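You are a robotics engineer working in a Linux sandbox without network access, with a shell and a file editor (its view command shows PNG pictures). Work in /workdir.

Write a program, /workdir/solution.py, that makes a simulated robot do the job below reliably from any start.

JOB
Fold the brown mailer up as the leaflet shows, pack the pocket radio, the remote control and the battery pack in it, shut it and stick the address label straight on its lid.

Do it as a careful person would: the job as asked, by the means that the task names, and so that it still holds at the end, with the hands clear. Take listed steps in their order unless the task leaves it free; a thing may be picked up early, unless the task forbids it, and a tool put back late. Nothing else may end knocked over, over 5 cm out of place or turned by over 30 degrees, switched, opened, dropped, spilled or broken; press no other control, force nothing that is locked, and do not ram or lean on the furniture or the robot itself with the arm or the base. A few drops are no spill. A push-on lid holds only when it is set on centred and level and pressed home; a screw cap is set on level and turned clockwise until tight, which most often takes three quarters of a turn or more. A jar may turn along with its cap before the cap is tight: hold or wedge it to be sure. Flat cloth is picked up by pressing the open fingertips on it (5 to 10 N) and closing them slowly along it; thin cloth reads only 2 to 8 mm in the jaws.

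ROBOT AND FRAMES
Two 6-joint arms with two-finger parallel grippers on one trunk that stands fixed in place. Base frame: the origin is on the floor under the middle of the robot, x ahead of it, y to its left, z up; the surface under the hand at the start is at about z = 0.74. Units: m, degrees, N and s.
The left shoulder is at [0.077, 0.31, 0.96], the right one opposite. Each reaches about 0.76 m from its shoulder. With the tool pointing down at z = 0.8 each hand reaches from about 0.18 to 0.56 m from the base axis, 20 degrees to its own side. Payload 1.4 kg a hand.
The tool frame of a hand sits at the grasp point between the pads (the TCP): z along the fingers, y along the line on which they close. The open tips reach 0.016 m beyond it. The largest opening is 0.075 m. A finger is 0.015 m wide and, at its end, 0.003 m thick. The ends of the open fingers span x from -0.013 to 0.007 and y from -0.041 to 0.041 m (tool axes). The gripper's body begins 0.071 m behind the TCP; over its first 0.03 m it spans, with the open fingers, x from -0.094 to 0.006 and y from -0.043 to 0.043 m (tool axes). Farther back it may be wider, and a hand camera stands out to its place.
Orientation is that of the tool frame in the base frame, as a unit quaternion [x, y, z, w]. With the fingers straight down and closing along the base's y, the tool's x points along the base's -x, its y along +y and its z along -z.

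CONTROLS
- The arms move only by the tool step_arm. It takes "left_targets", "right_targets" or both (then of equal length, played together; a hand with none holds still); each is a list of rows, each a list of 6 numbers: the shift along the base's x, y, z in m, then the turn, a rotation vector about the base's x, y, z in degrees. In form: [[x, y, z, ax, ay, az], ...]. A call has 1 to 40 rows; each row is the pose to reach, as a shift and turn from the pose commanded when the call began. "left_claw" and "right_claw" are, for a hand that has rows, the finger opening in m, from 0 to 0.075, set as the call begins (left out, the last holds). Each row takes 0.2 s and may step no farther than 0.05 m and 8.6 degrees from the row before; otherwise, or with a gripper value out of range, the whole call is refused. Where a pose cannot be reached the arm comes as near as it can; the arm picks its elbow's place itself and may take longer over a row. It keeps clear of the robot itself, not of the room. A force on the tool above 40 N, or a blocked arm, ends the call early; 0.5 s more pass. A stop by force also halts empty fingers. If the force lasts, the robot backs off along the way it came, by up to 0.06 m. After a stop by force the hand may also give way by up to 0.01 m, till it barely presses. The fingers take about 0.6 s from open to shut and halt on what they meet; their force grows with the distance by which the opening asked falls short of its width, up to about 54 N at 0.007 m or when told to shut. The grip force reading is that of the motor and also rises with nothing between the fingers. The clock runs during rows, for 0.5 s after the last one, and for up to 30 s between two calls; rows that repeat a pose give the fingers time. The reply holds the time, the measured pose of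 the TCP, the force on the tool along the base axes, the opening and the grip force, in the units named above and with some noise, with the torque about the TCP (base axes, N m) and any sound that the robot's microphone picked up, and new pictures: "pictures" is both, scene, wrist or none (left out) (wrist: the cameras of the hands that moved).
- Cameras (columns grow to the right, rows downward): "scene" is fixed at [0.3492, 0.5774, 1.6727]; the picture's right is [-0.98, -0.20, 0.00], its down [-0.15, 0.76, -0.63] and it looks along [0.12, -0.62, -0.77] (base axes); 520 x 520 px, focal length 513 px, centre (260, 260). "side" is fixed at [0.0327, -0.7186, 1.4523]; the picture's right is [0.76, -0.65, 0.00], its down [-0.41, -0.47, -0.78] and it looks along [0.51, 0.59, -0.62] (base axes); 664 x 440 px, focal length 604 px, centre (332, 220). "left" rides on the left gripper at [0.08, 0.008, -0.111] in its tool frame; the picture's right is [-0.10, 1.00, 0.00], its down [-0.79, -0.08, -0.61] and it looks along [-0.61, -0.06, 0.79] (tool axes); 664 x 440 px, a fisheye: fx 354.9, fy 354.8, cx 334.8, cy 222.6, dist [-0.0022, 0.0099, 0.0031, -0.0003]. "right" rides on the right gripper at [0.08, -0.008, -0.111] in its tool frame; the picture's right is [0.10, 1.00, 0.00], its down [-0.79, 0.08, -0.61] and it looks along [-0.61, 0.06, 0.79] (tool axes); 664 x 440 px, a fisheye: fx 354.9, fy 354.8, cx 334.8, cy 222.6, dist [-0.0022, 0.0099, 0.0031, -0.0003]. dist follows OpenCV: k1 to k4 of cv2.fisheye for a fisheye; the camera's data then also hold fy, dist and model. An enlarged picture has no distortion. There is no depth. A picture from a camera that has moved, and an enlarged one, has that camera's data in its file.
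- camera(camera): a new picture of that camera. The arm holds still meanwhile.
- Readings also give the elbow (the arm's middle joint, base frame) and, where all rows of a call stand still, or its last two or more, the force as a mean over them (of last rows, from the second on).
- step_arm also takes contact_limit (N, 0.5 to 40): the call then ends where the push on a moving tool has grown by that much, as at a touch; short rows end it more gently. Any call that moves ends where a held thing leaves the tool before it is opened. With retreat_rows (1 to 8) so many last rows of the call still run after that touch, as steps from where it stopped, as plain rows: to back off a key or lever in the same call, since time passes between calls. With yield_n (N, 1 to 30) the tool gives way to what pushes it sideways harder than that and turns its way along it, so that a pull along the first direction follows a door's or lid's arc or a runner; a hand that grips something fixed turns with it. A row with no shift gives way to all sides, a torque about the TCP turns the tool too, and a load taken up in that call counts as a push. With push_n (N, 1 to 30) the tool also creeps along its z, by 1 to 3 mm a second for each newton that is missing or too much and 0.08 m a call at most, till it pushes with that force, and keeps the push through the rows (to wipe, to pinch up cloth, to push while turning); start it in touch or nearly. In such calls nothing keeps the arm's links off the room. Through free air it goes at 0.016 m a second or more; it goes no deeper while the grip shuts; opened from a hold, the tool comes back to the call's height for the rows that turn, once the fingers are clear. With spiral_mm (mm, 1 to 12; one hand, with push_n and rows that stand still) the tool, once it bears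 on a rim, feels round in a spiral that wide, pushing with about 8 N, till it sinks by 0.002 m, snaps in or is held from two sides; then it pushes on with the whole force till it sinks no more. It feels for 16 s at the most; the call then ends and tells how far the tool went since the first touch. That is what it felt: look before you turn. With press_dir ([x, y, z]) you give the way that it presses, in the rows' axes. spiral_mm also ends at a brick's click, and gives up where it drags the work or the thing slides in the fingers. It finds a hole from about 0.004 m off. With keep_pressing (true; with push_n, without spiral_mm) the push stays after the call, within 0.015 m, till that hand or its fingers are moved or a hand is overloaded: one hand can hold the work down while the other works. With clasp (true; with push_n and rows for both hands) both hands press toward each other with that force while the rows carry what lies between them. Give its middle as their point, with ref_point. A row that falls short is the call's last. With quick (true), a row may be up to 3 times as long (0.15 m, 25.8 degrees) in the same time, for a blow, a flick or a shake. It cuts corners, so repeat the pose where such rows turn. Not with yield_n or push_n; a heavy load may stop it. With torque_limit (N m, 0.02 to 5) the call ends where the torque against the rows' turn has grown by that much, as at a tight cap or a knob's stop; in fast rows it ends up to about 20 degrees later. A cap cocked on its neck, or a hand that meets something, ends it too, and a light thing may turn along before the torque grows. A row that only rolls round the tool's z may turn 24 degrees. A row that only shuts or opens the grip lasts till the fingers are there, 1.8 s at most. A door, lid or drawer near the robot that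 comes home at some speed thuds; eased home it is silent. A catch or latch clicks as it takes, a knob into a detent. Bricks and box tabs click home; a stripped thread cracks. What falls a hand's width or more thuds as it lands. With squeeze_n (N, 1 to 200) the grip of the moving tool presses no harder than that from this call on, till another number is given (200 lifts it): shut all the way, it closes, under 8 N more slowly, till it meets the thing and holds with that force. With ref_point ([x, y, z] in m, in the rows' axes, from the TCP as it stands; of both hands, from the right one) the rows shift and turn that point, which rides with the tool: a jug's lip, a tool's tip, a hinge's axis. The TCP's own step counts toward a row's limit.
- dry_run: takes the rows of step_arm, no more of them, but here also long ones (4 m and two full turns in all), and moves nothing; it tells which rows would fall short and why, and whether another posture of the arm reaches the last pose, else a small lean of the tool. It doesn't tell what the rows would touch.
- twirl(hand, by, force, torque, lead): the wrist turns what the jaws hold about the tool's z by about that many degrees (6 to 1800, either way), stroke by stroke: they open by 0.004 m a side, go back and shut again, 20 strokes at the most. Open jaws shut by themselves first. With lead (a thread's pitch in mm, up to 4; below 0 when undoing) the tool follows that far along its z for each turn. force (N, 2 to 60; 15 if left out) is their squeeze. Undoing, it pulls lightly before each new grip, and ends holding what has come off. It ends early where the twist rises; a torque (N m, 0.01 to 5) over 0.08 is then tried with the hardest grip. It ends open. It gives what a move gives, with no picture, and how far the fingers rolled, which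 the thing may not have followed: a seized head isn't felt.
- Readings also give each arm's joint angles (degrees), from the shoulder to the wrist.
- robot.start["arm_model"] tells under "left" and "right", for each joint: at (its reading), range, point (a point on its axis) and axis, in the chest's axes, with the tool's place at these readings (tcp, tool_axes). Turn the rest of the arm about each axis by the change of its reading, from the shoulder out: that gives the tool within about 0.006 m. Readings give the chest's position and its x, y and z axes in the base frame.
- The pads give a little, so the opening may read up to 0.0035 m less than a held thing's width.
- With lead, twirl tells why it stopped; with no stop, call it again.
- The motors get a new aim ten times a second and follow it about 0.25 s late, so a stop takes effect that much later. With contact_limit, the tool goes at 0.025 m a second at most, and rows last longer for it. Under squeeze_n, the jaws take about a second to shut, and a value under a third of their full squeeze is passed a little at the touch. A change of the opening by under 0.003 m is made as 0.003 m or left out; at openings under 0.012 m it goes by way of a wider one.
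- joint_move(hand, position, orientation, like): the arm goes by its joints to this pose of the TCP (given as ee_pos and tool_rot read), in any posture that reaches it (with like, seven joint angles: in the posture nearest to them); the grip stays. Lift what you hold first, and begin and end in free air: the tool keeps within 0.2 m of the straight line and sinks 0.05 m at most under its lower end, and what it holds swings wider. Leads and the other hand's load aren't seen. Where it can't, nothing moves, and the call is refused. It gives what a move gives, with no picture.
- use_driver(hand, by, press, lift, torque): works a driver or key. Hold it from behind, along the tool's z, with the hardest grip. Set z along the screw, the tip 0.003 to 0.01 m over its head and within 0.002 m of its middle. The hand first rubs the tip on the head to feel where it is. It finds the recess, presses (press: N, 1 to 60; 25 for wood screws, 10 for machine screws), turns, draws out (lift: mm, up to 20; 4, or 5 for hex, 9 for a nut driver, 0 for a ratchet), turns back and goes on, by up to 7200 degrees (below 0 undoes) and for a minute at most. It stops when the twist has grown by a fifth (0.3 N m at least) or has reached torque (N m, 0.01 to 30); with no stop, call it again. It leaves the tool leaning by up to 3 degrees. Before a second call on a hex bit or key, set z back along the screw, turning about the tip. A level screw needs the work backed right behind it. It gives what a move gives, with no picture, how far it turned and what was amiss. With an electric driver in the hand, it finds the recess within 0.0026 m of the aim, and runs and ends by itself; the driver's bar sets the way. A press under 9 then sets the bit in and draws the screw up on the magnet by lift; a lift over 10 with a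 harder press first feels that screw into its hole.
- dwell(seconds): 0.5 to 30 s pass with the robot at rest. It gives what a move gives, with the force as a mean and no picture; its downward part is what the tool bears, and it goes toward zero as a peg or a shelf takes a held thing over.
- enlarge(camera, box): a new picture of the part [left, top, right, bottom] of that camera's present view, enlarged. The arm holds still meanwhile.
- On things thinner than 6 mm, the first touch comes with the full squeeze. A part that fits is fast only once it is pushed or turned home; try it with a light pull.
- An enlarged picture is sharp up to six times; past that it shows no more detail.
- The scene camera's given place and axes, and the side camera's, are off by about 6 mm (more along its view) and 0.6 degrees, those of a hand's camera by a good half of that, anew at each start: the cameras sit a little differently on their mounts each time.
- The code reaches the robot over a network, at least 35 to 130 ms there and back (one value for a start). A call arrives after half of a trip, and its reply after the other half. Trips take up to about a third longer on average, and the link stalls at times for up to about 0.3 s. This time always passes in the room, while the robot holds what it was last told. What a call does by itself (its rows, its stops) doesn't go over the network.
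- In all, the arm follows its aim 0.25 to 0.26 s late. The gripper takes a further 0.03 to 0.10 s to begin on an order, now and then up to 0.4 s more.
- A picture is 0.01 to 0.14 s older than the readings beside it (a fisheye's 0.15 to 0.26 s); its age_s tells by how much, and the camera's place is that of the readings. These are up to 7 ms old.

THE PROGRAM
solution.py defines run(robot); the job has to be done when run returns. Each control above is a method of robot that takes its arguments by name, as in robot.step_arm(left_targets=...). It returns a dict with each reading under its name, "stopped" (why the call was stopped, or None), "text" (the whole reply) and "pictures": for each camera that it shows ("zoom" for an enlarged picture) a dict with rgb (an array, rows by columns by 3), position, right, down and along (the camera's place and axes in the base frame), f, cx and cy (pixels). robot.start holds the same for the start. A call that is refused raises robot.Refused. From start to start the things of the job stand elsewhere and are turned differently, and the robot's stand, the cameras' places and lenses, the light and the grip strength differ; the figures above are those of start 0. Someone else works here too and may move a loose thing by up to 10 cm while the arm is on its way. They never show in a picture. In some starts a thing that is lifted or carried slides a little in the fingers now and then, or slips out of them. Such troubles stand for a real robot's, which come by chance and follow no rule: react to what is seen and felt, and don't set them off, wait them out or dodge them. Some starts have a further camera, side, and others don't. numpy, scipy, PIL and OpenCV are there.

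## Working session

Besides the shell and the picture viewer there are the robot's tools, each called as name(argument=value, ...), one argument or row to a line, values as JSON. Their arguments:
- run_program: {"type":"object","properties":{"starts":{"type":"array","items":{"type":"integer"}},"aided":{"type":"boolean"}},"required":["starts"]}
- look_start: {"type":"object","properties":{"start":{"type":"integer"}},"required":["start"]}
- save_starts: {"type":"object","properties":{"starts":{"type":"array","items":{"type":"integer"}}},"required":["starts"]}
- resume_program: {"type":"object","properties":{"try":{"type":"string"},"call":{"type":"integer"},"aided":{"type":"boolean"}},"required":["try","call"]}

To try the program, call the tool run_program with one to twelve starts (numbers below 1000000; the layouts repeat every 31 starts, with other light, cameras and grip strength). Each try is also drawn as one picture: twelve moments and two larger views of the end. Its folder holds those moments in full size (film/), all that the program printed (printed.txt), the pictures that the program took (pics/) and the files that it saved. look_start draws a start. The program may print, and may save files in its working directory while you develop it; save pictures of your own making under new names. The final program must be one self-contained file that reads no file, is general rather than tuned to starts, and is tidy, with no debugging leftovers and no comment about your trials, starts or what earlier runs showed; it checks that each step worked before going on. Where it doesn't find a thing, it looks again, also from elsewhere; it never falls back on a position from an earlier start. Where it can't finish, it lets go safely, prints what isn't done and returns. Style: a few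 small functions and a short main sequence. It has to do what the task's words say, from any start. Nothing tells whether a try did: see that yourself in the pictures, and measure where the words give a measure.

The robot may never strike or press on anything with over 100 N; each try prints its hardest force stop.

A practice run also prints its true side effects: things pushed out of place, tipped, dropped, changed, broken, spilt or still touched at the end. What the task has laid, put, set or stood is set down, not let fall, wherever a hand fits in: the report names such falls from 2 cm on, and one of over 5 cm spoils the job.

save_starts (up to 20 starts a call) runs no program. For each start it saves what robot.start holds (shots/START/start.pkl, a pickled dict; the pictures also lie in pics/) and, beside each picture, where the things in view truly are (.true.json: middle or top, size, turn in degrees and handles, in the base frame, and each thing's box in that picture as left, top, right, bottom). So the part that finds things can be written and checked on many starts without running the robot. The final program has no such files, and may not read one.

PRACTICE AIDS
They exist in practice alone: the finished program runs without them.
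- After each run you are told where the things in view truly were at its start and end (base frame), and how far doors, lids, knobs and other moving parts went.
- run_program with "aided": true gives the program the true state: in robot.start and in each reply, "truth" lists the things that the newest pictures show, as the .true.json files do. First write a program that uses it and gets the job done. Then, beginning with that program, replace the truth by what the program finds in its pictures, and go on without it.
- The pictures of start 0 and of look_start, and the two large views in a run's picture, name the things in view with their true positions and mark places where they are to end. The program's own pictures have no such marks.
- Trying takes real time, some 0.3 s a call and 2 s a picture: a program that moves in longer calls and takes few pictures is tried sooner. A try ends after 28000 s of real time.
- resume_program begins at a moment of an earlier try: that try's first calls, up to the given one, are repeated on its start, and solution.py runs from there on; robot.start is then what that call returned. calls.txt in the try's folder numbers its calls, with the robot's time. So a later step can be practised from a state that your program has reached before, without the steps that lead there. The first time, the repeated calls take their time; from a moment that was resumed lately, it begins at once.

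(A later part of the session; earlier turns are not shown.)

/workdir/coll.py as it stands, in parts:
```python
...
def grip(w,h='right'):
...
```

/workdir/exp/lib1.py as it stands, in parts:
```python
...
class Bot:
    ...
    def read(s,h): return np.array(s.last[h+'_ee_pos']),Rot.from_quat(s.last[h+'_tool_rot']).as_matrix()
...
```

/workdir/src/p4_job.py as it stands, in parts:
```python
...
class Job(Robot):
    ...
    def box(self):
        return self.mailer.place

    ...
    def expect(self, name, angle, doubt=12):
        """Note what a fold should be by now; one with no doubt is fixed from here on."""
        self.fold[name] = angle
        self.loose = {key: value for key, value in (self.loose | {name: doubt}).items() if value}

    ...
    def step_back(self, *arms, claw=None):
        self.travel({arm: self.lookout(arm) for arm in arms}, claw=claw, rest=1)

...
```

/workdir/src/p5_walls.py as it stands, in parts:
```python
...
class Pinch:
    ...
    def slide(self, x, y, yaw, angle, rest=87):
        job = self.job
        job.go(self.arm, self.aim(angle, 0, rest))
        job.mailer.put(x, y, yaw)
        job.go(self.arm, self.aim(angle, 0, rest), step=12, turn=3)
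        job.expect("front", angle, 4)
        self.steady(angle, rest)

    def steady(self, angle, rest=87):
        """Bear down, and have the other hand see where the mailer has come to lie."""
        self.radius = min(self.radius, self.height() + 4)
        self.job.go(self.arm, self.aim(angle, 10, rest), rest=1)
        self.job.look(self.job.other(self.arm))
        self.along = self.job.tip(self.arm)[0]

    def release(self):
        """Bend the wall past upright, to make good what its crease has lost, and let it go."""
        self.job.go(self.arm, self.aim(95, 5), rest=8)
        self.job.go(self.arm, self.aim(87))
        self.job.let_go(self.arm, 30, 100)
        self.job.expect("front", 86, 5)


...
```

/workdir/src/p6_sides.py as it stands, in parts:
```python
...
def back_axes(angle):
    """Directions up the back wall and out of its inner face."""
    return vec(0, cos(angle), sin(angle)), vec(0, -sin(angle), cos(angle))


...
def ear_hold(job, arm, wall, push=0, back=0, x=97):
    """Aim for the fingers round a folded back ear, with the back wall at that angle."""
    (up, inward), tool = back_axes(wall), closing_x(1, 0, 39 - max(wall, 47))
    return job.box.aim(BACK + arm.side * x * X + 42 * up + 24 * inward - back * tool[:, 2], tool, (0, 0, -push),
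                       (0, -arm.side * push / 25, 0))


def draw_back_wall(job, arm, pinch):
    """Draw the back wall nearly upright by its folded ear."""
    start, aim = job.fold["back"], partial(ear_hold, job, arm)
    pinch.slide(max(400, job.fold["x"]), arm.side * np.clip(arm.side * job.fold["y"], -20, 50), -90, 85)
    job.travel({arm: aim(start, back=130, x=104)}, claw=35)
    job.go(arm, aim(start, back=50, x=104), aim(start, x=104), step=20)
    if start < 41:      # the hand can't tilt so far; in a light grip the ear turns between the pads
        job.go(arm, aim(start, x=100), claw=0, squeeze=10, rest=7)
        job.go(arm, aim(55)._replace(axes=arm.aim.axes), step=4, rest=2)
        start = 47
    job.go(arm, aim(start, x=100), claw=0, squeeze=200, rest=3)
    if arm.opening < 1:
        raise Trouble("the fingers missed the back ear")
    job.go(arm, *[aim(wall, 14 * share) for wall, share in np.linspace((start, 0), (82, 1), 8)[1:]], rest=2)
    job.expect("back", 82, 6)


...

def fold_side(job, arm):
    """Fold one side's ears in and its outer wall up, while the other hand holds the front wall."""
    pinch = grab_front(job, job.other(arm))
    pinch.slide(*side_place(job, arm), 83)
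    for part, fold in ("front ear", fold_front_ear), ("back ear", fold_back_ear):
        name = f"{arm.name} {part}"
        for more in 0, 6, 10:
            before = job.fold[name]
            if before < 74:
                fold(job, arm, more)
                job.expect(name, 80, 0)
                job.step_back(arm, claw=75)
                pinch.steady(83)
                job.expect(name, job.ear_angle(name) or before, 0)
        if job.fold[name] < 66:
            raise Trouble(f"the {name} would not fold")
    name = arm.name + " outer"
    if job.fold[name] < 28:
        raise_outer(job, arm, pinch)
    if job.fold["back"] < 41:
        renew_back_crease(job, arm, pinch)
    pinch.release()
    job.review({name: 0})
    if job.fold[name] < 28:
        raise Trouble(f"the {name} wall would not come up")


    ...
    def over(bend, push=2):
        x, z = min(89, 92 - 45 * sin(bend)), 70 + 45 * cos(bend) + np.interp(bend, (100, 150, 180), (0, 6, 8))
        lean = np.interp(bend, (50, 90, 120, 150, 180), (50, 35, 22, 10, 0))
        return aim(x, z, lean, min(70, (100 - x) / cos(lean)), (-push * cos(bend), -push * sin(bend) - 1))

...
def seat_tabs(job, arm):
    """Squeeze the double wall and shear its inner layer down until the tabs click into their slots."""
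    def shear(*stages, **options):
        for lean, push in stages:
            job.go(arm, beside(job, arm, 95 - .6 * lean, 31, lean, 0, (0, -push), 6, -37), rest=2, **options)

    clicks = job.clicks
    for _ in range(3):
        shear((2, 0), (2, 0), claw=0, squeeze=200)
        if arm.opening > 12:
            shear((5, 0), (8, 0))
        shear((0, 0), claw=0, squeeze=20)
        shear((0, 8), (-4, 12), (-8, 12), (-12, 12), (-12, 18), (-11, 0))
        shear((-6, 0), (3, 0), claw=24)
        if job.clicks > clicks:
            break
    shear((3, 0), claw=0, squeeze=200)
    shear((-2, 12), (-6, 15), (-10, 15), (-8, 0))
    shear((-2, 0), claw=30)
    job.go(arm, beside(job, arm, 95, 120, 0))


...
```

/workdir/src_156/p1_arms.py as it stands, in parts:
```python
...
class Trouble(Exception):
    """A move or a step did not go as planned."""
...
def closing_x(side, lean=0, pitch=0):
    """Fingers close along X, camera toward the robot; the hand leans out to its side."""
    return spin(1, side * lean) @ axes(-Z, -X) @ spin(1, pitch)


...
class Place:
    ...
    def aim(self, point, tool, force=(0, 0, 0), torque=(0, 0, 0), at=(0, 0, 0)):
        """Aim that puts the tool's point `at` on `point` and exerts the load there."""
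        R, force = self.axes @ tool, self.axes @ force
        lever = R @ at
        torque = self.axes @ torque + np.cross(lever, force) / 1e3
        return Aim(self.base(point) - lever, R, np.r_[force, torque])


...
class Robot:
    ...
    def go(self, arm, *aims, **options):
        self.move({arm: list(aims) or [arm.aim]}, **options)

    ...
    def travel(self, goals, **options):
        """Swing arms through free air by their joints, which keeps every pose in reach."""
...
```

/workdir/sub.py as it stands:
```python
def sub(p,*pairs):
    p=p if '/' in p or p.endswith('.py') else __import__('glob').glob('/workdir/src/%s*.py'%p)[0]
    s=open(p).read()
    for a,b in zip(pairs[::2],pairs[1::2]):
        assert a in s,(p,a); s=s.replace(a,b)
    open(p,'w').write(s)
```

```bash
cd /workdir && python3 - <<'E'
from sub import sub
sub('p6','''def ear_hold(job, arm, wall, push=0, back=0, x=97):
    """Aim for the fingers round a folded back ear, with the back wall at that angle."""
    (up, inward), tool = back_axes(wall), closing_x(1, 0, 39 - max(wall, 47))
''','''def ear_hold(job, arm, wall, push=0, back=0, x=97, ahead=0):
    """Aim for the fingers round a folded back ear, with the back wall at that angle and the hand tilted ahead of it."""
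    (up, inward), tool = back_axes(wall), closing_x(1, 0, 39 - wall - ahead)
''')
sub('p6','''    pinch.slide(max(400, job.fold["x"]), arm.side * np.clip(arm.side * job.fold["y"], -20, 50), -90, 85)
    job.travel({arm: aim(start, back=130, x=104)}, claw=35)
    job.go(arm, aim(start, back=50, x=104), aim(start, x=104), step=20)
    if start < 41:      # the hand can't tilt so far; in a light grip the ear turns between the pads
        job.go(arm, aim(start, x=100), claw=0, squeeze=10, rest=7)
        job.go(arm, aim(55)._replace(axes=arm.aim.axes), step=4, rest=2)
        start = 47
    job.go(arm, aim(start, x=100), claw=0, squeeze=200, rest=3)
    if arm.opening < 1:
        raise Trouble("the fingers missed the back ear")
    job.go(arm, *[aim(wall, 14 * share) for wall, share in np.linspace((start, 0), (82, 1), 8)[1:]], rest=2)
''','''    ahead = (47 - start) * (start < 41)     # the hand can't tilt back as far as a sagging wall
    pinch.slide(max(400, job.fold["x"]), arm.side * np.clip(arm.side * job.fold["y"], -20, 50), -90, 85)
    job.travel({arm: aim(start, back=130, x=104, ahead=ahead)}, claw=35)
    job.go(arm, aim(start, back=50, x=104, ahead=ahead), aim(start, x=104, ahead=ahead), step=20)
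    job.go(arm, aim(start, x=100, ahead=ahead), claw=0, squeeze=200, rest=3)
    if arm.opening < 1:
        raise Trouble("the fingers missed the back ear")
    job.go(arm, *[aim(wall, 14 * share, ahead=ahead) for wall, share in np.linspace((start, 0), (82 - ahead, 1), 8)[1:]], rest=2)
    if ahead:       # in a light grip the pads swivel on the ear
        held = aim(82 - ahead, 8)._replace(load=np.r_[job.box.axes @ (0, -4, -8), 0, 0, 0])
        job.go(arm, held._replace(axes=arm.aim.axes), claw=0, squeeze=8, rest=2)
        job.go(arm, held._replace(axes=aim(74 - ahead).axes), rest=2)
        job.go(arm, claw=0, squeeze=200, rest=3)
        job.go(arm, *[aim(wall, 14) for wall in np.linspace(82 - ahead, 82, 4)], rest=2)
''')
sub('p6','''    job.go(arm, *map(aim, np.linspace(85, 45, 6)))
    job.go(arm, aim(45, back=50, x=104), aim(45, back=130, x=104), claw=35, step=20)
''','''    job.go(arm, *map(aim, np.linspace(85, 60, 4)))
    job.go(arm, claw=35, rest=3)
    job.go(arm, aim(55, back=50, x=104), aim(55, back=130, x=104), step=20)
''')
E
./b w; cat lg; cat s; grep -n "class Aim" -A22 src/p1_arms.py
```

```text
2057 solution.py
#!/bin/bash
# ./lg RUN_startN [from-call to-call] : overview (STEP/LOOK/PRINT) or the moves between two calls
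f=$(ls -d /workdir/runs/$1*|head -1)/log.txt
if [ -z "$2" ]; then grep -v '^  ' $f | sed 's/<drive:[0-9]*//; s/ [0-9.]*s \[/ [/; s/  */ /g; s/\[ /[/g; s/ \]/]/g; s/~[0-9]*//g' | cut -c1-${W:-210}; grep '!!' $f | cut -c1-200
else awk -v a=$2 -v b=$3 '/^  #/{n=substr($1,2)+0} n>=a&&n<=b' $f | sed 's/<[a-z_]*:[0-9]*//g; s/  */ /g; s/\[ /[/g; s/ \]/]/g' | cut -c1-${W:-170}; fi
#!/bin/bash
# ./s RUN : compact summary
./sm $1 | sed -E 's/ [A-Za-z]*=[-0-9]*//g; s/PRINT//; s/marks:.* 10:([0-9]+).*/\1/; s/^#[0-9]+ END \[[^]]*\]/   /' | grep -v "all done" | cut -c1-150
79:class Aim(namedtuple("Aim", "tip axes load")):
80-    """Place of the fingertips' middle, the tool's axes, and the force and torque to exert."""
81-
82-    def slack(self):
83-        return self._replace(load=np.zeros(6))
84-
85-    def shifted(self, by):
86-        return Aim(self.tip + by, self.axes, np.zeros(6))
87-
88-
89-class Place:
90-    """A frame that lies level, at a point of the base frame."""
91-
92-    def __init__(self, x, y, yaw, z=TABLE):
93-        self.pose, self.origin, self.axes = vec(x, y, yaw), vec(x, y, z), spin(2, yaw)
94-
95-    def base(self, points):
96-        return np.asarray(points) @ self.axes.T + self.origin
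97-
98-    def local(self, points):
99-        return (np.asarray(points) - self.origin) @ self.axes
100-
101-    def aim(self, point, tool, force=(0, 0, 0), torque=(0, 0, 0), at=(0, 0, 0)):
```

resume_program(
  try="158_start1050",
  call=140,
  aided=true,
)

```text
start 1050: the program ran to its end; ended at 377 s after 85 calls; force stops 0; side effects: none; picture: runs/166_start1050/film.png
truly, at the start (base frame, m): brown mailer middle [0.314, 0.035, 0.741], turned -102.0 degrees; pocket radio middle [0.297, 0.339, 0.748], turned -110.0 degrees; brown mailer inside top [0.318, 0.034, 0.743], turned -102.0 degrees; remote control middle [0.382, 0.385, 0.748], turned -90.0 degrees; battery pack middle [0.446, 0.337, 0.748], turned -91.0 degrees; address label middle [0.393, -0.326, 0.815], turned -84.0 degrees; brown mailer front wall middle [0.228, 0.053, 0.741], turned to 0.0 degrees (shut 90.0, open 0.0); brown mailer right outer wall middle [0.286, -0.095, 0.741], turned to -0.0 degrees (shut 90.0, open 0.0); brown mailer right front ear middle [0.204, -0.063, 0.741], turned to -0.0 degrees (shut 90.0, open 0.0); brown mailer right wall top middle [0.278, -0.131, 0.741], turned to 0.0 degrees (shut 90.0, open 0.0); brown mailer back wall middle [0.4, 0.016, 0.741], turned to -0.0 degrees (shut 90.0, open 0.0); brown mailer right back ear middle [0.373, -0.1, 0.741], turned to 0.0 degrees (shut 90.0, open 0.0); brown mailer left inner wall middle [0.358, 0.237, 0.741], turned to 0.0 degrees (shut 90.0, open 0.0); brown mailer left wall top middle [0.35, 0.201, 0.741], turned to 0.0 degrees (shut 90.0, open 0.0); brown mailer right inner wall middle [0.27, -0.167, 0.741], turned to 0.0 degrees (shut 90.0, open 0.0); brown mailer left front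 ear middle [0.254, 0.169, 0.741], turned to -0.0 degrees (shut 90.0, open 0.0)
truly, at the end (base frame, m): brown mailer middle [0.376, -0.003, 0.774], turned -97.0 degrees; pocket radio middle [0.297, 0.339, 0.748], turned -110.0 degrees; brown mailer inside top [0.38, -0.004, 0.773], turned -97.0 degrees; remote control middle [0.382, 0.385, 0.748], turned -90.0 degrees; battery pack middle [0.446, 0.337, 0.748], turned -91.0 degrees; address label middle [0.393, -0.326, 0.815], turned -84.0 degrees; brown mailer left inner wall middle [0.439, 0.171, 0.831], turned to 1.2 degrees (shut 90.0, open 0.0); brown mailer right front ear middle [0.321, -0.111, 0.842], turned to -38.2 degrees (shut 90.0, open 0.0); brown mailer left wall top middle [0.421, 0.145, 0.811], turned to 1.1 degrees (shut 90.0, open 0.0); brown mailer right inner wall middle [0.353, -0.209, 0.774], turned to -0.1 degrees (shut 90.0, open 0.0); brown mailer left front ear middle [0.38, 0.093, 0.825], turned to 88.2 degrees (shut 90.0, open 0.0); brown mailer right wall top middle [0.357, -0.172, 0.774], turned to -0.1 degrees (shut 90.0, open 0.0); brown mailer left outer wall middle [0.404, 0.119, 0.791], turned to 40.3 degrees (shut 90.0, open 0.0); brown mailer right outer wall middle [0.361, -0.135, 0.774], turned to -0.0 degrees (shut 90.0, open 0.0); label feeder middle [0.431, -0.322, 0.777], turned -84.0 degrees; brown mailer right back ear middle [0.438, -0.13, 0.742], turned to 0.2 degrees (shut 90.0, open 0.0)
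truly, parts that move: brown mailer front wall turns from 90 (shut) to 0 (open) degrees: 0 at the start, 0 to 94 on the way, 79.1 at the end; brown mailer right outer wall turns from 90 (shut) to 0 (open) degrees: -0 at the start, -0 to 1 on the way, -0 at the end; brown mailer right front ear turns from 90 (shut) to 0 (open) degrees: -0 at the start, -38.3 to -0 on the way, -38.2 at the end; brown mailer right wall top turns from 90 (shut) to 0 (open) degrees: 0 at the start, -0.1 to 0 on the way, -0.1 at the end; brown mailer back wall turns from 90 (shut) to 0 (open) degrees: -0 at the start, -0 to 81 on the way, 39.1 at the end; brown mailer right back ear turns from 90 (shut) to 0 (open) degrees: 0 at the start, 0 to 0.2 on the way, 0.2 at the end; brown mailer left inner wall turns from 90 (shut) to 0 (open) degrees: 0 at the start, 0 to 12 on the way, 1.2 at the end; brown mailer left wall top turns from 90 (shut) to 0 (open) degrees: 0 at the start, 0 to 12.8 on the way, 1.1 at the end
fold_left: the mailer does not look as it should
fold_left: the mailer does not look as it should
fold_left: the mailer does not look as it should
fold_left: the mailer does not look as it should
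fold_left: the mailer does not look as it should
FAILED 2 fold_left fold_left failed
```

```bash
cd /workdir && W=200 ./lg 166_start1050 150 215 | cut -c1-230; grep -A1 renew runs/166_start1050/log.txt | head -60 | cut -c1-220
```

```text
 #150 t250 fold_front_ear:1260 L[-72 -39 37]>[-75 -41 37] o0.0 f[2 -1 -2] s3 other s13
 #151 t253 fold_front_ear:1261 L[-121 -46 113]>[-120 -48 114] o0.0 f[0 0 0] s3 other s12
 #152 t257 fold_side:1329 L[-190 -35 150]>[-190 -35 150] o75.1 f[0 0 0] s1 other s12
 #153 t258 steady:1067 R[58 -58 34]>[58 -59 33] o2.2 f[-1 1 -11] s12 
LOOK 1 #154 steady:1068 m0.96 0.1s [395.2 0.8 -90.1] > [398. -0.1 -91.4] err [0. 0.9 0.6] fr=82>80(83)~2 ba=50>50(49)~1 Lfrea=80>80(88)~1 Rfrea=-36>-36(-38)~1
EAR left front ear 84 88.4
 #155 t260 fold_back_ear:1241 L[-187 89 97]>[-186 89 98] o0.0 f[0 0 0] s6 other s11
 #156 t261 fold_back_ear:1242 L[-132 89 12]>[-132 88 11] o0.0 f[0 0 0] s2 other s11
 #157 t268 fold_back_ear:1243 L[-66 55 39]>[-65 59 41] o0.0 f[2 1 -1] s3 other s12
 #158 t271 fold_back_ear:1245 L[-138 59 81]>[-138 58 81] o0.0 f[-1 0 1] s3 other s11
 #159 t272 fold_back_ear:2053 L[-55 59 95]>[-56 59 94] o0.0 f[-1 -2 2] s2 other s12
 #160 t277 fold_back_ear:2053 L[-55 123 22]>[-54 121 24] o0.0 f[1 2 -2] s3 other s11
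 W Lbaea=80 fr=83 ba=16 [0. 1. -0.]
 #162 t280 fold_back_ear:2054 L[-55 59 95]>[-55 58 94] o0.0 f[0 -1 1] s3 other s12
 W fr=83 Lbaea=80 ba=26 [0. 1. -0.]
 #164 t282 fold_side:1329 L[-190 -35 150]>[-191 -36 151] o74.7 f[-1 0 1] s2 other s12
 #165 t283 steady:1067 R[58 -58 34]>[59 -59 33] o2.2 f[0 1 -10] s13 
LOOK 2 #166 steady:1068 m0.94 0.1s [398. -0.1 -91.4] > [399.8 0.2 -91.5] err [1.8 1.2 -0.5] fr=80>80(83)~2 ba=50>29(26)~0 Lfrea=84>84(88)~1 Rfrea=-36>-36(-38)~1 Lbaea=80>80(?)~0
EAR left back ear 81 None
 #167 t284 raise_outer:1270 L[-275 -15 120]>[-276 -15 118] o0.0 f[-1 -1 2] s4 other s13
 #168 t286 raise_outer:1271 R[59 -58 84]>[62 -60 80] o2.2 f[1 0 3] s3 L[-270 -25 55]>[-270 -28 53] o0.0 f[1 1 0] s2 
 #169 t288 raise_outer:1272 L[-215 -25 20]>[-223 -20 17] o0.0 f[4 0 -1] s4 
 #170 t290 raise_outer:1273 R[59 -58 34]>[69 -61 33] o2.2 f[-3 2 -12] s13 L[-205 -15 55]>[-212 -9 54] o0.0 f[2 -1 0] s4 
 #171 t295 raise_outer:1274 L[-100 -15 85]>[-99 -20 82] o0.0 f[3 1 -1] s3 other s13
 #172 t298 raise_outer:1275 L[-220 -15 170]>[-219 -15 170] o0.0 f[-1 -1 1] s3 other s13
 #173 t299 slide:1058 R[59 -57 34]>[62 -58 36] o2.2 f[-2 1 -3] s4 
 W fr=84 ba=29 [-1. 6. 1.]
 #175 t300 slide:1060 R[59 -57 34]>[61 -59 35] o2.2 f[-1 1 -3] s5 
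 W fr=85 ba=30 [0. 5. 1.]
 #177 t301 steady:1067 R[59 -57 34]>[62 -59 33] o2.2 f[-1 1 -12] s12 
 W fr=85 ba=30 [0. 5. 1.]
LOOK 3 #179 steady:1068 m0.94 0.2s [400. 0.2 -90.] > [404.2 -4.5 -91.2] err [4.2 0.5 -0.2] fr=85>85(85)~4 ba=29>32(30)~0 Lfrea=84>84(88)~1 Rfrea=-36>-36(-38)~1 Lbaea=81>81(?)~0 Lou=40>42(?)~1 Lto=3>3(
 #180 t303 draw_back_wall:1292 L[-104 61 171]>[-102 61 172] o34.9 f[0 0 -1] s3 other s13
 W fr=86 ba=30 [4. 1. -0.]
 #182 t305 draw_back_wall:1293 L[-104 79 43]>[-106 79 45] o34.9 f[0 0 -1] s2 other s12
 W fr=86 Lou=42 ba=30 [4. 1. -0.]
 #184 t307 draw_back_wall:1294 L[-100 79 43]>[-100 78 44] o2.0 f[0 0 -1] s4 other s12
 W fr=85 Lou=42 ba=28 [4. -1. -1.]
 #186 t309 draw_back_wall:1297 L[-97 51 50]>[-101 46 49] o2.2 f[-3 -2 -12] s16 other s11
 W Lbaea=89 fr=85 Lou=42 ba=64 [4. -1. -1.]
 #188 t311 draw_back_wall:1300 L[-97 51 50]>[-99 47 49] o2.9 f[0 -5 -8] s10 other s13
 W Lbaea=90 fr=85 Lou=42 ba=63 [4. -1. -1.]
 #190 t312 draw_back_wall:1301 L[-97 51 50]>[-97 62 46] o2.7 f[-1 -9 -3] s6 other s12
 W Lbaea=90 fr=85 Lou=42 ba=42 [4. -1. -1.]
 #192 t314 draw_back_wall:1302 L[-97 51 50]>[-97 62 46] o2.0 f[-1 -8 -3] s6 other s13
 W Lbaea=90 fr=85 Lou=42 ba=42 [4. -1. -1.]
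 #194 t316 draw_back_wall:1303 L[-97 36 46]>[-99 40 47] o2.2 f[-3 -8 -8] s13 other s12
 W Lbaea=90 Lou=42 fr=85 ba=68 [4. -1. -1.]
 #196 t321 renew_back_crease:1311 L[-97 27 42]>[-101 30 44] o2.2 f[-3 -6 -17] s18 other s12
 W Lbaea=90 Lou=42 fr=85 ba=81 [4. -1. -1.]
 #198 t324 renew_back_crease:1312 L[-97 54 50]>[-97 62 52] o2.0 f[0 -3 2] s4 other s12
 W Lbaea=90 fr=87 Lou=42 ba=43 [4. -1. -1.]
 #200 t325 renew_back_crease:1313 L[-97 54 50]>[-98 58 51] o34.9 f[0 0 0] s1 other s11
 W fr=85 Lou=42 ba=40 [4. -1. -1.]
 #202 t327 renew_back_crease:1314 L[-104 23 174]>[-104 22 173] o34.9 f[0 0 2] s2 other s12
 W fr=85 ba=40 [4. -1. -1.]
 #204 t330 release:1073 R[58 -51 34]>[57 -51 35] o2.2 f[0 -1 -4] s7 
 #205 t331 release:1074 R[58 -56 34]>[57 -53 35] o2.2 f[0 0 0] s3 
 #206 t332 let_go:801 R[58 -56 34]>[58 -55 34] o30.1 f[0 0 1] s3 
 #207 t333 let_go:802 R[58 -56 134]>[59 -56 135] o30.1 f[0 0 0] s2 
 #208 t337 fold_side:1340 L[-190 -35 150]>[-189 -36 150] o75.1 f[0 0 1] s3 R[190 -35 150]>[191 -35 149] o74.7 f[0 0 1] s2 
LOOK 4 #210 fold_side:1340 m0.39 3.4s [404.2 -4.5 -91.2] > [404.2 -4.5 -91.2] err [28.2 -1.5 5.8] fr=86>86(?)~3 ba=44>44(?)~0 Lfrea=84>84(88)~1 Rfrea=-36>-36(-38)~1 Lbaea=81>81(?)~0 Lou=42>42(40)~2 Lt
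PRINT fold_left: the mailer does not look as it should
 #211 t341 L[-190 -35 150]>[-189 -36 150] o75.1 f[0 0 1] s2 R[190 -35 150]>[191 -35 149] o74.7 f[0 0 1] s3 
LOOK 5 #213 m0.42 8.1s [404.2 -4.5 -91.2] > [404.2 -4.5 -91.2] err [28.2 -1.5 5.8] fr=86>86(?)~2 ba=44>44(?)~0 Lfrea=84>84(88)~2 Rfrea=-36>-36(-38)~1 Lbaea=81>81(?)~0 Lou=42>42(40)~1 Lto=3>3(1)~3
PRINT fold_left: the mailer does not look as it should
 #214 t350 L[-190 -35 150]>[-190 -36 150] o75.1 f[0 0 1] s1 R[190 -35 150]>[191 -35 149] o74.7 f[0 0 1] s1 
LOOK 6 #216 m0.41 8.2s [404.2 -4.5 -91.2] > [404.2 -4.5 -91.2] err [28.2 -1.5 5.8] fr=86>86(?)~3 ba=44>44(?)~0 Lfrea=84>84(88)~4 Rfrea=-36>-36(-38)~1 Lbaea=81>81(?)~0 Lou=42>42(40)~2 Lto=3>3(1)~5
PRINT fold_left: the mailer does not look as it should
  #173 t299 slide:1058<draw_back_wall:1291<renew_back_crease:1310<fold_side:1338 R[ 59 -57  34]>[ 62 -58  36] o2.2 f[-2  1 -3] s4   
    W fr=84 ba=29 [-1.  6.  1.]
  #175 t300 slide:1060<draw_back_wall:1291<renew_back_crease:1310<fold_side:1338 R[ 59 -57  34]>[ 61 -59  35] o2.2 f[-1  1 -3] s5   
    W fr=85 ba=30 [0. 5. 1.]
  #177 t301 steady:1067<slide:1062<draw_back_wall:1291<renew_back_crease:1310<fold_side:1338 R[ 59 -57  34]>[ 62 -59  33] o2.2 f[ -1   1 -12] s12   
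    W fr=85 ba=30 [0. 5. 1.]
LOOK 3 #179 steady:1068<slide:1062<draw_back_wall:1291<renew_back_crease:1310<fold_side:1338 m0.94 0.2s [400.    0.2 -90. ] > [404.2  -4.5 -91.2] err [ 4.2  0.5 -0.2] fr=85>85(85)~4 ba=29>32(30)~0 Lfrea=84>84(88)~1 Rfrea
  #180 t303 draw_back_wall:1292<renew_back_crease:1310<fold_side:1338 L[-104   61  171]>[-102   61  172] o34.9 f[ 0  0 -1] s3    other s13
    W fr=86 ba=30 [ 4.  1. -0.]
  #182 t305 draw_back_wall:1293<renew_back_crease:1310<fold_side:1338 L[-104   79   43]>[-106   79   45] o34.9 f[ 0  0 -1] s2    other s12
    W fr=86 Lou=42 ba=30 [ 4.  1. -0.]
  #184 t307 draw_back_wall:1294<renew_back_crease:1310<fold_side:1338 L[-100   79   43]>[-100   78   44] o2.0 f[ 0  0 -1] s4    other s12
    W fr=85 Lou=42 ba=28 [ 4. -1. -1.]
  #186 t309 draw_back_wall:1297<renew_back_crease:1310<fold_side:1338 L[-97  51  50]>[-101   46   49] o2.2 f[ -3  -2 -12] s16    other s11
    W Lbaea=89 fr=85 Lou=42 ba=64 [ 4. -1. -1.]
  #188 t311 draw_back_wall:1300<renew_back_crease:1310<fold_side:1338 L[-97  51  50]>[-99  47  49] o2.9 f[ 0 -5 -8] s10    other s13
    W Lbaea=90 fr=85 Lou=42 ba=63 [ 4. -1. -1.]
  #190 t312 draw_back_wall:1301<renew_back_crease:1310<fold_side:1338 L[-97  51  50]>[-97  62  46] o2.7 f[-1 -9 -3] s6    other s12
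    W Lbaea=90 fr=85 Lou=42 ba=42 [ 4. -1. -1.]
  #192 t314 draw_back_wall:1302<renew_back_crease:1310<fold_side:1338 L[-97  51  50]>[-97  62  46] o2.0 f[-1 -8 -3] s6    other s13
    W Lbaea=90 fr=85 Lou=42 ba=42 [ 4. -1. -1.]
  #194 t316 draw_back_wall:1303<renew_back_crease:1310<fold_side:1338 L[-97  36  46]>[-99  40  47] o2.2 f[-3 -8 -8] s13    other s12
    W Lbaea=90 Lou=42 fr=85 ba=68 [ 4. -1. -1.]
  #196 t321 renew_back_crease:1311<fold_side:1338 L[-97  27  42]>[-101   30   44] o2.2 f[ -3  -6 -17] s18    other s12
    W Lbaea=90 Lou=42 fr=85 ba=81 [ 4. -1. -1.]
  #198 t324 renew_back_crease:1312<fold_side:1338 L[-97  54  50]>[-97  62  52] o2.0 f[ 0 -3  2] s4    other s12
    W Lbaea=90 fr=87 Lou=42 ba=43 [ 4. -1. -1.]
  #200 t325 renew_back_crease:1313<fold_side:1338 L[-97  54  50]>[-98  58  51] o34.9 f[0 0 0] s1    other s11
    W fr=85 Lou=42 ba=40 [ 4. -1. -1.]
  #202 t327 renew_back_crease:1314<fold_side:1338 L[-104   23  174]>[-104   22  173] o34.9 f[0 0 2] s2    other s12
    W fr=85 ba=40 [ 4. -1. -1.]
```

```bash
cd /workdir && python3 - <<'E'
import re
p='src/p6_sides.py'
s=open(p).read()
a=s.index('def draw_back_wall'); b=s.index('def fold_side')
s=s[:a]+'''def draw_back_wall(job, arm, pinch, goal):
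    """Draw the back wall up toward an angle by its folded ear; returns the aim for that grip."""
    pinch.slide(max(400, job.fold["x"]), arm.side * np.clip(arm.side * job.fold["y"], -20, 50), -90, 85)
    start = job.fold["back"]
    ahead = max(0, 44 - start)      # the hand can't tilt back as far as a sagging wall
    aim, goal = partial(ear_hold, job, arm, ahead=ahead), min(goal, 103 - ahead)
    job.travel({arm: aim(start, back=130, x=104)}, claw=35)
    job.go(arm, aim(start, back=50, x=104), aim(start, x=104), step=20)
    job.go(arm, aim(start, x=100), claw=0, squeeze=200, rest=3)
    if arm.opening < 1:
        raise Trouble("the fingers missed the back ear")
    job.go(arm, *[aim(wall, 14 * share) for wall, share in np.linspace((start, 0), (goal, 1), 8)[1:]], rest=2)
    job.expect("back", goal, 6)
    return aim


def renew_back_crease(job, arm, pinch):
    """Hold a sagging back wall upright for a while, or the lid's weight would tip the mailer over."""
    aim = draw_back_wall(job, arm, pinch, 96)
    job.go(arm, rest=20)
    job.go(arm, *map(aim, np.linspace(job.fold["back"], 58, 5)[1:]))
    job.go(arm, claw=35, rest=3)
    job.go(arm, aim(55, back=50, x=104), aim(55, back=130, x=104), step=20)
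    job.expect("back", 42, 8)
    job.step_back(arm, claw=75)
    pinch.steady(85)


'''+s[b:]
s=s.replace('''    if job.fold["back"] < 41:
        renew_back_crease(job, arm, pinch)
''','''    for _ in range(3):
        if job.fold["back"] < 43:
            renew_back_crease(job, arm, pinch)
''')
s=s.replace("    draw_back_wall(job, arm, pinch)\n    pinch.release()","    draw_back_wall(job, arm, pinch, 82)\n    pinch.release()")
open(p,'w').write(s)
E
./b w; grep -h "LOOK" runs/156_*/log.txt 2>/dev/null | head -3; ls runs | sed 's/_.*//' | sort -n | uniq | tail -22 | tr '\n' ' '
```

```text
2055 solution.py
145 146 147 148 149 150 151 152 153 154 155 156 157 158 159 160 161 162 163 164 165 166 
```

resume_program(
  try="158_start1050",
  call=140,
  aided=true,
)

```text
start 1050: the program ran to its end; ended at 426 s after 138 calls; force stops 0; side effects: none; picture: runs/167_start1050/film.png
truly, at the start (base frame, m): brown mailer middle [0.314, 0.035, 0.741], turned -102.0 degrees; pocket radio middle [0.297, 0.339, 0.748], turned -110.0 degrees; brown mailer inside top [0.318, 0.034, 0.743], turned -102.0 degrees; remote control middle [0.382, 0.385, 0.748], turned -90.0 degrees; battery pack middle [0.446, 0.337, 0.748], turned -91.0 degrees; address label middle [0.393, -0.326, 0.815], turned -84.0 degrees; brown mailer front wall middle [0.228, 0.053, 0.741], turned to 0.0 degrees (shut 90.0, open 0.0); brown mailer right outer wall middle [0.286, -0.095, 0.741], turned to -0.0 degrees (shut 90.0, open 0.0); brown mailer right front ear middle [0.204, -0.063, 0.741], turned to -0.0 degrees (shut 90.0, open 0.0); brown mailer right wall top middle [0.278, -0.131, 0.741], turned to 0.0 degrees (shut 90.0, open 0.0); brown mailer back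 wall middle [0.4, 0.016, 0.741], turned to -0.0 degrees (shut 90.0, open 0.0); brown mailer right back ear middle [0.373, -0.1, 0.741], turned to 0.0 degrees (shut 90.0, open 0.0); brown mailer left inner wall middle [0.358, 0.237, 0.741], turned to 0.0 degrees (shut 90.0, open 0.0); brown mailer left wall top middle [0.35, 0.201, 0.741], turned to 0.0 degrees (shut 90.0, open 0.0); brown mailer right inner wall middle [0.27, -0.167, 0.741], turned to 0.0 degrees (shut 90.0, open 0.0); brown mailer left front ear middle [0.254, 0.169, 0.741], turned to -0.0 degrees (shut 90.0, open 0.0)
truly, at the end (base frame, m): brown mailer middle [0.378, 0.002, 0.774], turned -94.0 degrees; pocket radio middle [0.297, 0.339, 0.748], turned -110.0 degrees; brown mailer inside top [0.382, 0.002, 0.772], turned -94.0 degrees; remote control middle [0.382, 0.385, 0.748], turned -90.0 degrees; battery pack middle [0.446, 0.337, 0.748], turned -91.0 degrees; address label middle [0.393, -0.326, 0.815], turned -84.0 degrees; brown mailer left inner wall middle [0.434, 0.177, 0.832], turned to 1.2 degrees (shut 90.0, open 0.0); brown mailer right front ear middle [0.326, -0.108, 0.842], turned to -38.1 degrees (shut 90.0, open 0.0); brown mailer left wall top middle [0.417, 0.152, 0.811], turned to 1.2 degrees (shut 90.0, open 0.0); brown mailer right inner wall middle [0.363, -0.204, 0.774], turned to -0.1 degrees (shut 90.0, open 0.0); brown mailer right wall top middle [0.366, -0.167, 0.774], turned to -0.0 degrees (shut 90.0, open 0.0); brown mailer left front ear middle [0.377, 0.098, 0.825], turned to 88.0 degrees (shut 90.0, open 0.0); brown mailer left outer wall middle [0.401, 0.125, 0.791], turned to 41.1 degrees (shut 90.0, open 0.0); brown mailer right outer wall middle [0.368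, -0.13, 0.774], turned to -0.0 degrees (shut 90.0, open 0.0); label feeder middle [0.431, -0.322, 0.777], turned -84.0 degrees; brown mailer right back ear middle [0.445, -0.122, 0.742], turned to 0.2 degrees (shut 90.0, open 0.0)
truly, parts that move: brown mailer front wall turns from 90 (shut) to 0 (open) degrees: 0 at the start, 0 to 94 on the way, 78 at the end; brown mailer right outer wall turns from 90 (shut) to 0 (open) degrees: -0 at the start, -0 to 0.9 on the way, -0 at the end; brown mailer right front ear turns from 90 (shut) to 0 (open) degrees: -0 at the start, -38.3 to -0 on the way, -38.1 at the end; brown mailer right wall top turns from 90 (shut) to 0 (open) degrees: 0 at the start, -0.1 to 0 on the way, -0 at the end; brown mailer back wall turns from 90 (shut) to 0 (open) degrees: -0 at the start, -0 to 92.6 on the way, 37.8 at the end; brown mailer right back ear turns from 90 (shut) to 0 (open) degrees: 0 at the start, 0 to 0.2 on the way, 0.2 at the end; brown mailer left inner wall turns from 90 (shut) to 0 (open) degrees: 0 at the start, 0 to 11.8 on the way, 1.2 at the end; brown mailer left wall top turns from 90 (shut) to 0 (open) degrees: 0 at the start, -0.1 to 12.7 on the way, 1.2 at the end
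fold_left: the mailer does not look as it should
fold_left: the mailer does not look as it should
fold_left: the mailer does not look as it should
fold_left: the mailer does not look as it should
fold_left: the mailer does not look as it should
FAILED 2 fold_left fold_left failed
```

```bash
cd /workdir && awk '/^  #/{n=substr($1,2)+0} n>=177&&n<=275' runs/167_start1050/log.txt | sed 's/<[a-z_]*:[0-9]*//g; s/  */ /g; s/\[ /[/g; s/ \]/]/g' | cut -c1-150 | grep -v "slide:\|steady:1067" | head -120
```

```text
 W fr=85 ba=28 [1. 4. 0.]
LOOK 3 #179 steady:1068 m0.95 0.2s [400.8 0.2 -90.] > [404.6 -3.8 -91.] err [4.6 0.2 -1.] fr=85>85(85)~4 ba=27>30(28)~0 Lfrea=87>87(88)~1 Rfrea=-36>-3
 #180 t303 draw_back_wall:1293 L[-104 67 173]>[-104 67 173] o34.9 f[0 0 0] s7 other s13
 W fr=85 ba=28 [5. 0. -1.]
 #182 t305 draw_back_wall:1294 L[-104 78 43]>[-104 77 46] o34.9 f[0 0 -1] s2 other s12
 W fr=85 Lou=42 ba=28 [5. 0. -1.]
 #184 t306 draw_back_wall:1295 L[-100 78 43]>[-100 77 44] o2.0 f[0 0 -1] s5 other s12
 W Lbaea=89 fr=85 Lou=42 ba=27 [4. -2. -1.]
 #186 t310 draw_back_wall:1298 L[-97 31 44]>[-100 27 41] o2.2 f[-3 -1 -20] s14 other s12
 W Lbaea=90 Lou=42 fr=85 ba=88 [2. -1. 0.]
 #188 t315 renew_back_crease:1306 L[-97 31 44]>[-100 27 41] o2.2 f[-3 -1 -20] s15 other s10
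 W Lbaea=90 Lou=42 fr=85 ba=88 [2. -1. 0.]
 #190 t318 renew_back_crease:1307 L[-97 56 50]>[-97 58 50] o2.0 f[0 0 0] s5 other s12
 W Lbaea=90 fr=85 Lou=42 ba=55 [1. -1. 0.]
 #192 t319 renew_back_crease:1308 L[-97 56 50]>[-96 58 50] o34.9 f[0 0 0] s1 other s12
 W fr=85 Lou=42 ba=38 [1. -1. 0.]
 #194 t321 renew_back_crease:1309 L[-104 -6 162]>[-105 -6 160] o34.9 f[0 0 1] s4 other s12
 W fr=85 Lou=42 ba=38 [1. -1. 0.]
 #196 t324 renew_back_crease:1311 L[-190 -35 150]>[-190 -36 150] o75.1 f[0 0 0] s0 other s12
 W fr=85 ba=38 [1. -1. 0.]
 W fr=85 ba=38 [1. -1. 0.]
LOOK 4 #200 steady:1068 m0.94 0.2s [404.6 -3.8 -91.] > [403.5 -1.5 -91.3] err [-0.5 1.5 -0.3] fr=85>85(85)~2 ba=42>39(38)~1 Lfrea=87>87(88)~1 Rfrea=-3
 W fr=85 ba=38 [-1. 1. 1.]
 W fr=85 ba=37 [-1. 2. 0.]
 W fr=85 ba=37 [-1. 2. 0.]
LOOK 5 #207 steady:1068 m0.93 0.2s [403.5 -1.5 -90.] > [403.2 -1.8 -90.6] err [-0.8 2.2 -0.6] fr=85>85(85)~2 ba=39>38(37)~1 Lfrea=87>87(88)~1 Rfrea=-3
 #208 t330 draw_back_wall:1293 L[-104 61 175]>[-103 61 176] o34.9 f[0 1 -1] s10 other s11
 W fr=85 ba=37 [-1. 2. -1.]
 #210 t332 draw_back_wall:1294 L[-104 73 46]>[-106 72 45] o34.9 f[0 0 0] s5 other s10
 W fr=85 Lou=42 ba=37 [-1. 2. -1.]
 #212 t333 draw_back_wall:1295 L[-100 73 46]>[-99 73 46] o2.0 f[0 0 0] s2 other s9
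 W Lbaea=89 fr=85 Lou=42 ba=35 [-1. -1. -1.]
 #214 t337 draw_back_wall:1298 L[-97 26 41]>[-99 23 37] o2.2 f[-3 -3 -16] s15 other s10
 W Lbaea=89 Lou=42 fr=85 ba=93 [-1. -1. -1.]
 #216 t342 renew_back_crease:1306 L[-97 26 41]>[-99 23 37] o2.2 f[-3 -3 -16] s13 other s10
 W Lbaea=88 Lou=42 fr=85 ba=93 [-1. 0. -1.]
 #218 t344 renew_back_crease:1307 L[-97 56 50]>[-97 59 52] o2.0 f[0 0 0] s5 other s9
 W Lbaea=90 fr=86 Lou=42 ba=52 [-2. 0. -1.]
 #220 t346 renew_back_crease:1308 L[-97 56 50]>[-97 58 52] o34.9 f[0 0 -1] s2 other s10
 W fr=85 Lou=42 ba=39 [-2. 0. -1.]
 #222 t348 renew_back_crease:1309 L[-104 9 170]>[-105 8 169] o34.9 f[0 -1 2] s2 other s10
 W fr=85 ba=39 [-2. 0. -1.]
 #224 t350 renew_back_crease:1311 L[-190 -35 150]>[-189 -35 149] o75.1 f[-1 -1 2] s3 other s10
 W fr=85 ba=39 [-2. 0. -1.]
 W fr=84 ba=39 [-2. 0. -1.]
LOOK 6 #228 steady:1068 m0.95 0.2s [403.2 -1.8 -90.6] > [404.6 0.3 -90.3] err [-0.4 2.3 -0.3] fr=85>84(84)~2 ba=42>39(39)~1 Lfrea=87>87(88)~1 Rfrea=-3
 W fr=85 ba=38 [-1. 1. -0.]
 W fr=85 ba=38 [-1. 1. 0.]
 W fr=85 ba=38 [-0. 1. 0.]
LOOK 7 #235 steady:1068 m0.93 0.2s [404.6 0.3 -90.] > [405.1 1.2 -90.4] err [0.1 2.2 -0.4] fr=85>84(85)~2 ba=39>39(38)~1 Lfrea=87>87(88)~1 Rfrea=-36>-
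 #236 t356 draw_back_wall:1293 L[-104 60 176]>[-103 61 176] o34.9 f[0 0 -1] s3 other s11
 W fr=85 ba=38 [0. 2. -0.]
 #238 t358 draw_back_wall:1294 L[-104 72 46]>[-104 73 47] o34.9 f[0 0 -2] s3 other s12
 W fr=85 Lou=42 ba=38 [0. 2. -0.]
 #240 t360 draw_back_wall:1295 L[-100 72 46]>[-98 73 47] o2.0 f[0 0 0] s1 other s10
 W Lbaea=90 fr=85 Lou=42 ba=37 [-1. -1. -0.]
 #242 t363 draw_back_wall:1298 L[-97 26 41]>[-98 23 38] o2.2 f[-3 -2 -17] s13 other s12
 W Lbaea=89 Lou=42 fr=85 ba=93 [-1. -1. -0.]
 #244 t368 renew_back_crease:1306 L[-97 26 41]>[-99 23 39] o2.2 f[-3 -2 -17] s13 other s11
 W Lbaea=89 Lou=42 fr=85 ba=93 [-1. -1. -0.]
 #246 t371 renew_back_crease:1307 L[-97 56 50]>[-97 60 51] o2.0 f[0 -1 1] s5 other s12
 W Lbaea=90 fr=85 Lou=42 ba=53 [-2. 0. -0.]
 #248 t372 renew_back_crease:1308 L[-97 56 50]>[-98 57 50] o34.9 f[0 0 0] s2 other s10
 W fr=85 Lou=42 ba=39 [-2. 0. -0.]
 #250 t374 renew_back_crease:1309 L[-104 11 171]>[-104 10 169] o34.9 f[0 -1 2] s2 other s11
 W fr=85 ba=39 [-2. 0. -0.]
 #252 t376 renew_back_crease:1311 L[-190 -35 150]>[-191 -35 150] o75.1 f[0 0 0] s1 other s11
 W fr=85 ba=39 [-2. 0. -0.]
 W fr=85 ba=39 [-2. 0. -0.]
LOOK 8 #256 steady:1068 m0.94 0.2s [405.1 1.2 -90.4] > [406.2 3.5 -90.3] err [-0.8 2.5 -0.3] fr=84>84(85)~2 ba=42>39(39)~1 Lfrea=87>87(88)~1 Rfrea=-36
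 #257 t380 release:1073 R[60 -51 34]>[56 -48 35] o2.2 f[1 -1 -4] s6 
 #258 t381 release:1074 R[60 -56 34]>[57 -54 35] o2.2 f[1 -1 1] s3 
 #259 t383 let_go:801 R[60 -56 34]>[59 -55 34] o30.1 f[1 0 1] s2 
 #260 t384 let_go:802 R[60 -56 134]>[61 -56 133] o30.1 f[0 0 1] s2 
 #261 t387 fold_side:1338 L[-190 -35 150]>[-189 -36 151] o75.1 f[-1 0 0] s3 R[190 -35 150]>[192 -37 149] o74.9 f[0 0 0] s2 
LOOK 9 #263 fold_side:1338 m0.31 3.4s [406.2 3.5 -90.3] > [406.2 3.5 -90.3] err [28.2 1.5 3.7] fr=86>86(?)~5 ba=39>39(?)~0 Lfrea=87>87(88)~1 Rfrea=-36
PRINT fold_left: the mailer does not look as it should
 #264 t392 L[-190 -35 150]>[-189 -36 151] o75.1 f[-1 0 0] s2 R[190 -35 150]>[192 -37 149] o74.9 f[-1 0 0] s1 
LOOK 10 #266 m0.40 8.3s [406.2 3.5 -90.3] > [406.2 3.5 -90.3] err [28.2 1.5 3.7] fr=86>86(?)~3 ba=39>39(?)~0 Lfrea=87>87(88)~4 Rfrea=-36>-36(-38)~1 Lb
PRINT fold_left: the mailer does not look as it should
 #267 t401 L[-190 -35 150]>[-189 -36 151] o75.1 f[0 0 0] s1 R[190 -35 150]>[192 -37 149] o74.9 f[-1 0 0] s1 
LOOK 11 #269 m0.41 7.8s [406.2 3.5 -90.3] > [406.2 3.5 -90.3] err [28.2 1.5 3.7] fr=86>86(?)~4 ba=39>39(?)~0 Lfrea=87>87(88)~3 Rfrea=-36>-36(-38)~1 Lb
PRINT fold_left: the mailer does not look as it should
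 #270 t410 L[-190 -35 150]>[-189 -35 152] o75.1 f[0 0 0] s2 R[190 -35 150]>[192 -37 149] o74.9 f[-1 0 0] s1 
LOOK 12 #272 m0.41 7.4s [406.2 3.5 -90.3] > [406.2 3.5 -90.3] err [28.2 1.5 3.7] fr=86>86(?)~3 ba=39>39(?)~0 Lfrea=87>87(88)~4 Rfrea=-36>-36(-38)~1 Lb
PRINT fold_left: the mailer does not look as it should
 #273 t418 L[-190 -35 150]>[-189 -35 152] o75.1 f[0 0 0] s1 R[190 -35 150]>[191 -37 149] o74.9 f[0 0 0] s0 
LOOK 13 #275 m0.41 7.8s [406.2 3.5 -90.3] > [406.2 3.5 -90.3] err [28.2 1.5 3.7] fr=86>86(?)~3 ba=39>39(?)~0 Lfrea=87>87(88)~4 Rfrea=-36>-36(-38)~1 Lb
PRINT fold_left: the mailer does not look as it should
PRINT FAILED 2 fold_left fold_left failed
FAILED fold_left failed
END [378. 2. -94.] Lin=1 Rfrea=-38 Lto=1 Rin=-0 Rto=-0 Lfrea=88 Lou=41 Rou=-0 Rbaea=0 adla[326. 38. 75.]+10 pora[-331. -104. 8.]-16 reco[-382. -23. 8.
```

```bash
cd /workdir && grep -h "^LOOK.*fold_side" runs/1[3-5]*/log.txt 2>/dev/null | grep -v "steady" | grep -o " ba=[0-9]*>[0-9]*([0-9?]*)" | sed 's/.*>//' | sort | uniq -c | sort -k2 | awk '{printf "%s:%s ",$2,$1}'; echo; sed -n '/^class Robot/,$p' src/p1_arms.py | head -150; grep -n "def closing_y" -A6 src/p1_arms.py
```

```text
45(?):1 46(?):7 47(?):42 48(45):2 48(?):39 49(46):3 49(?):23 50(?):9 51(?):1 
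class Robot:
    """Both arms, moved together along lists of aims."""

    def __init__(self, link):
        self.link, self.clicks = link, 0
        self.left, self.right = self.arms = Arm("left", link.start), Arm("right", link.start)

    def other(self, arm):
        return self.left if arm is self.right else self.right

    def move(self, paths, claw=None, squeeze=None, step=36, turn=7, rest=0):
        """Run each arm through its aims, in step; claw is an opening, or one for each arm."""
        rows = {arm: [] for arm in paths}
        for i in range(max(map(len, paths.values()))):
            legs = {arm: (rows[arm][-1] if rows[arm] else arm.aim, path[min(i, len(path) - 1)])
                    for arm, path in paths.items()}
            n = max(row_count(*leg, step, turn) for leg in legs.values())
            for arm, leg in legs.items():
                rows[arm] += [blend(*leg, k / n) for k in range(1, n + 1)]
        claws = claw if isinstance(claw, dict) else {} if claw is None else dict.fromkeys(paths, claw)
        options = {arm.name + "_claw": float(np.clip(width, 0, 75)) / 1e3 for arm, width in claws.items()}
        if squeeze:
            options["squeeze_n"] = squeeze
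        rows = {arm: path + path[-1:] * rest for arm, path in rows.items()}
        for first in range(0, max(map(len, rows.values())), 40):
            self.play({arm: path[first:first + 40] for arm, path in rows.items()}, options)

    def play(self, rows, options):
        before = {arm: (arm.aim, arm.lead) for arm in rows}
        try:
            poses = {arm: [*accumulate(map(arm.command, path), within_row, initial=arm.told)][1:] for arm, path in rows.items()}
            targets = {arm.name + "_targets": [row(arm.told, pose) for pose in poses[arm]] for arm in rows}
            reply = self.link.step_arm(**targets, **options)
        except (Trouble, self.link.Refused) as error:
            for arm in rows:
                arm.aim, arm.lead = before[arm]
            raise Trouble(str(error)) from None
        self.clicks += str(reply.get("heard")).count("click")
        for arm in self.arms:
            arm.take(reply)
        for arm in rows:
            arm.told = poses[arm][-1]
        for arm in self.arms if reply["stopped"] else ():
            arm.forget()
        short = [f"out of reach by {m} m and {a} degrees" for m, a in re.findall(SHORTFALL, reply["text"])
                 if float(m) > .006 or float(a) > 6]
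        shifted = re.search(r"row (\d+).*left the tool", reply["stopped"] or "")
        if shifted:
            self.move({arm: path[int(shifted[1]) - 1:] for arm, path in rows.items()})
        elif reply["stopped"] or short:
            raise Trouble(reply["stopped"] or short[0])

    def go(self, arm, *aims, **options):
        self.move({arm: list(aims) or [arm.aim]}, **options)

    def both(self, path, **options):
        self.move({arm: path(arm) for arm in self.arms}, **options)

    def travel(self, goals, **options):
        """Swing arms through free air by their joints, which keeps every pose in reach."""
        for arm, goal in goals.items():
            if arm.margin(goal) < .5:
                raise Trouble(f"the {arm.name} arm can't reach {goal.tip.round()}")
        count = max(row_count(arm.aim.slack(), goal, 34, 6.5) for arm, goal in goals.items())
        self.move({arm: arm.swing(goal, count) for arm, goal in goals.items()}, **{"step": 40, "turn": 7.5, **options})
        for arm in goals:
            arm.trim()
69:def closing_y(side, roll=0, pitch=0):
70-    """Fingers close along Y, camera toward the side; the hand rolls back to the robot."""
71-    return spin(0, roll) @ axes(-Z, -side * Y) @ spin(1, pitch)
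72-
73-
74-def pointing(side, slant, bearing, y):
75-    """Fingers slanting toward a bearing: 0 is inward from that side, 90 is along Y."""
```

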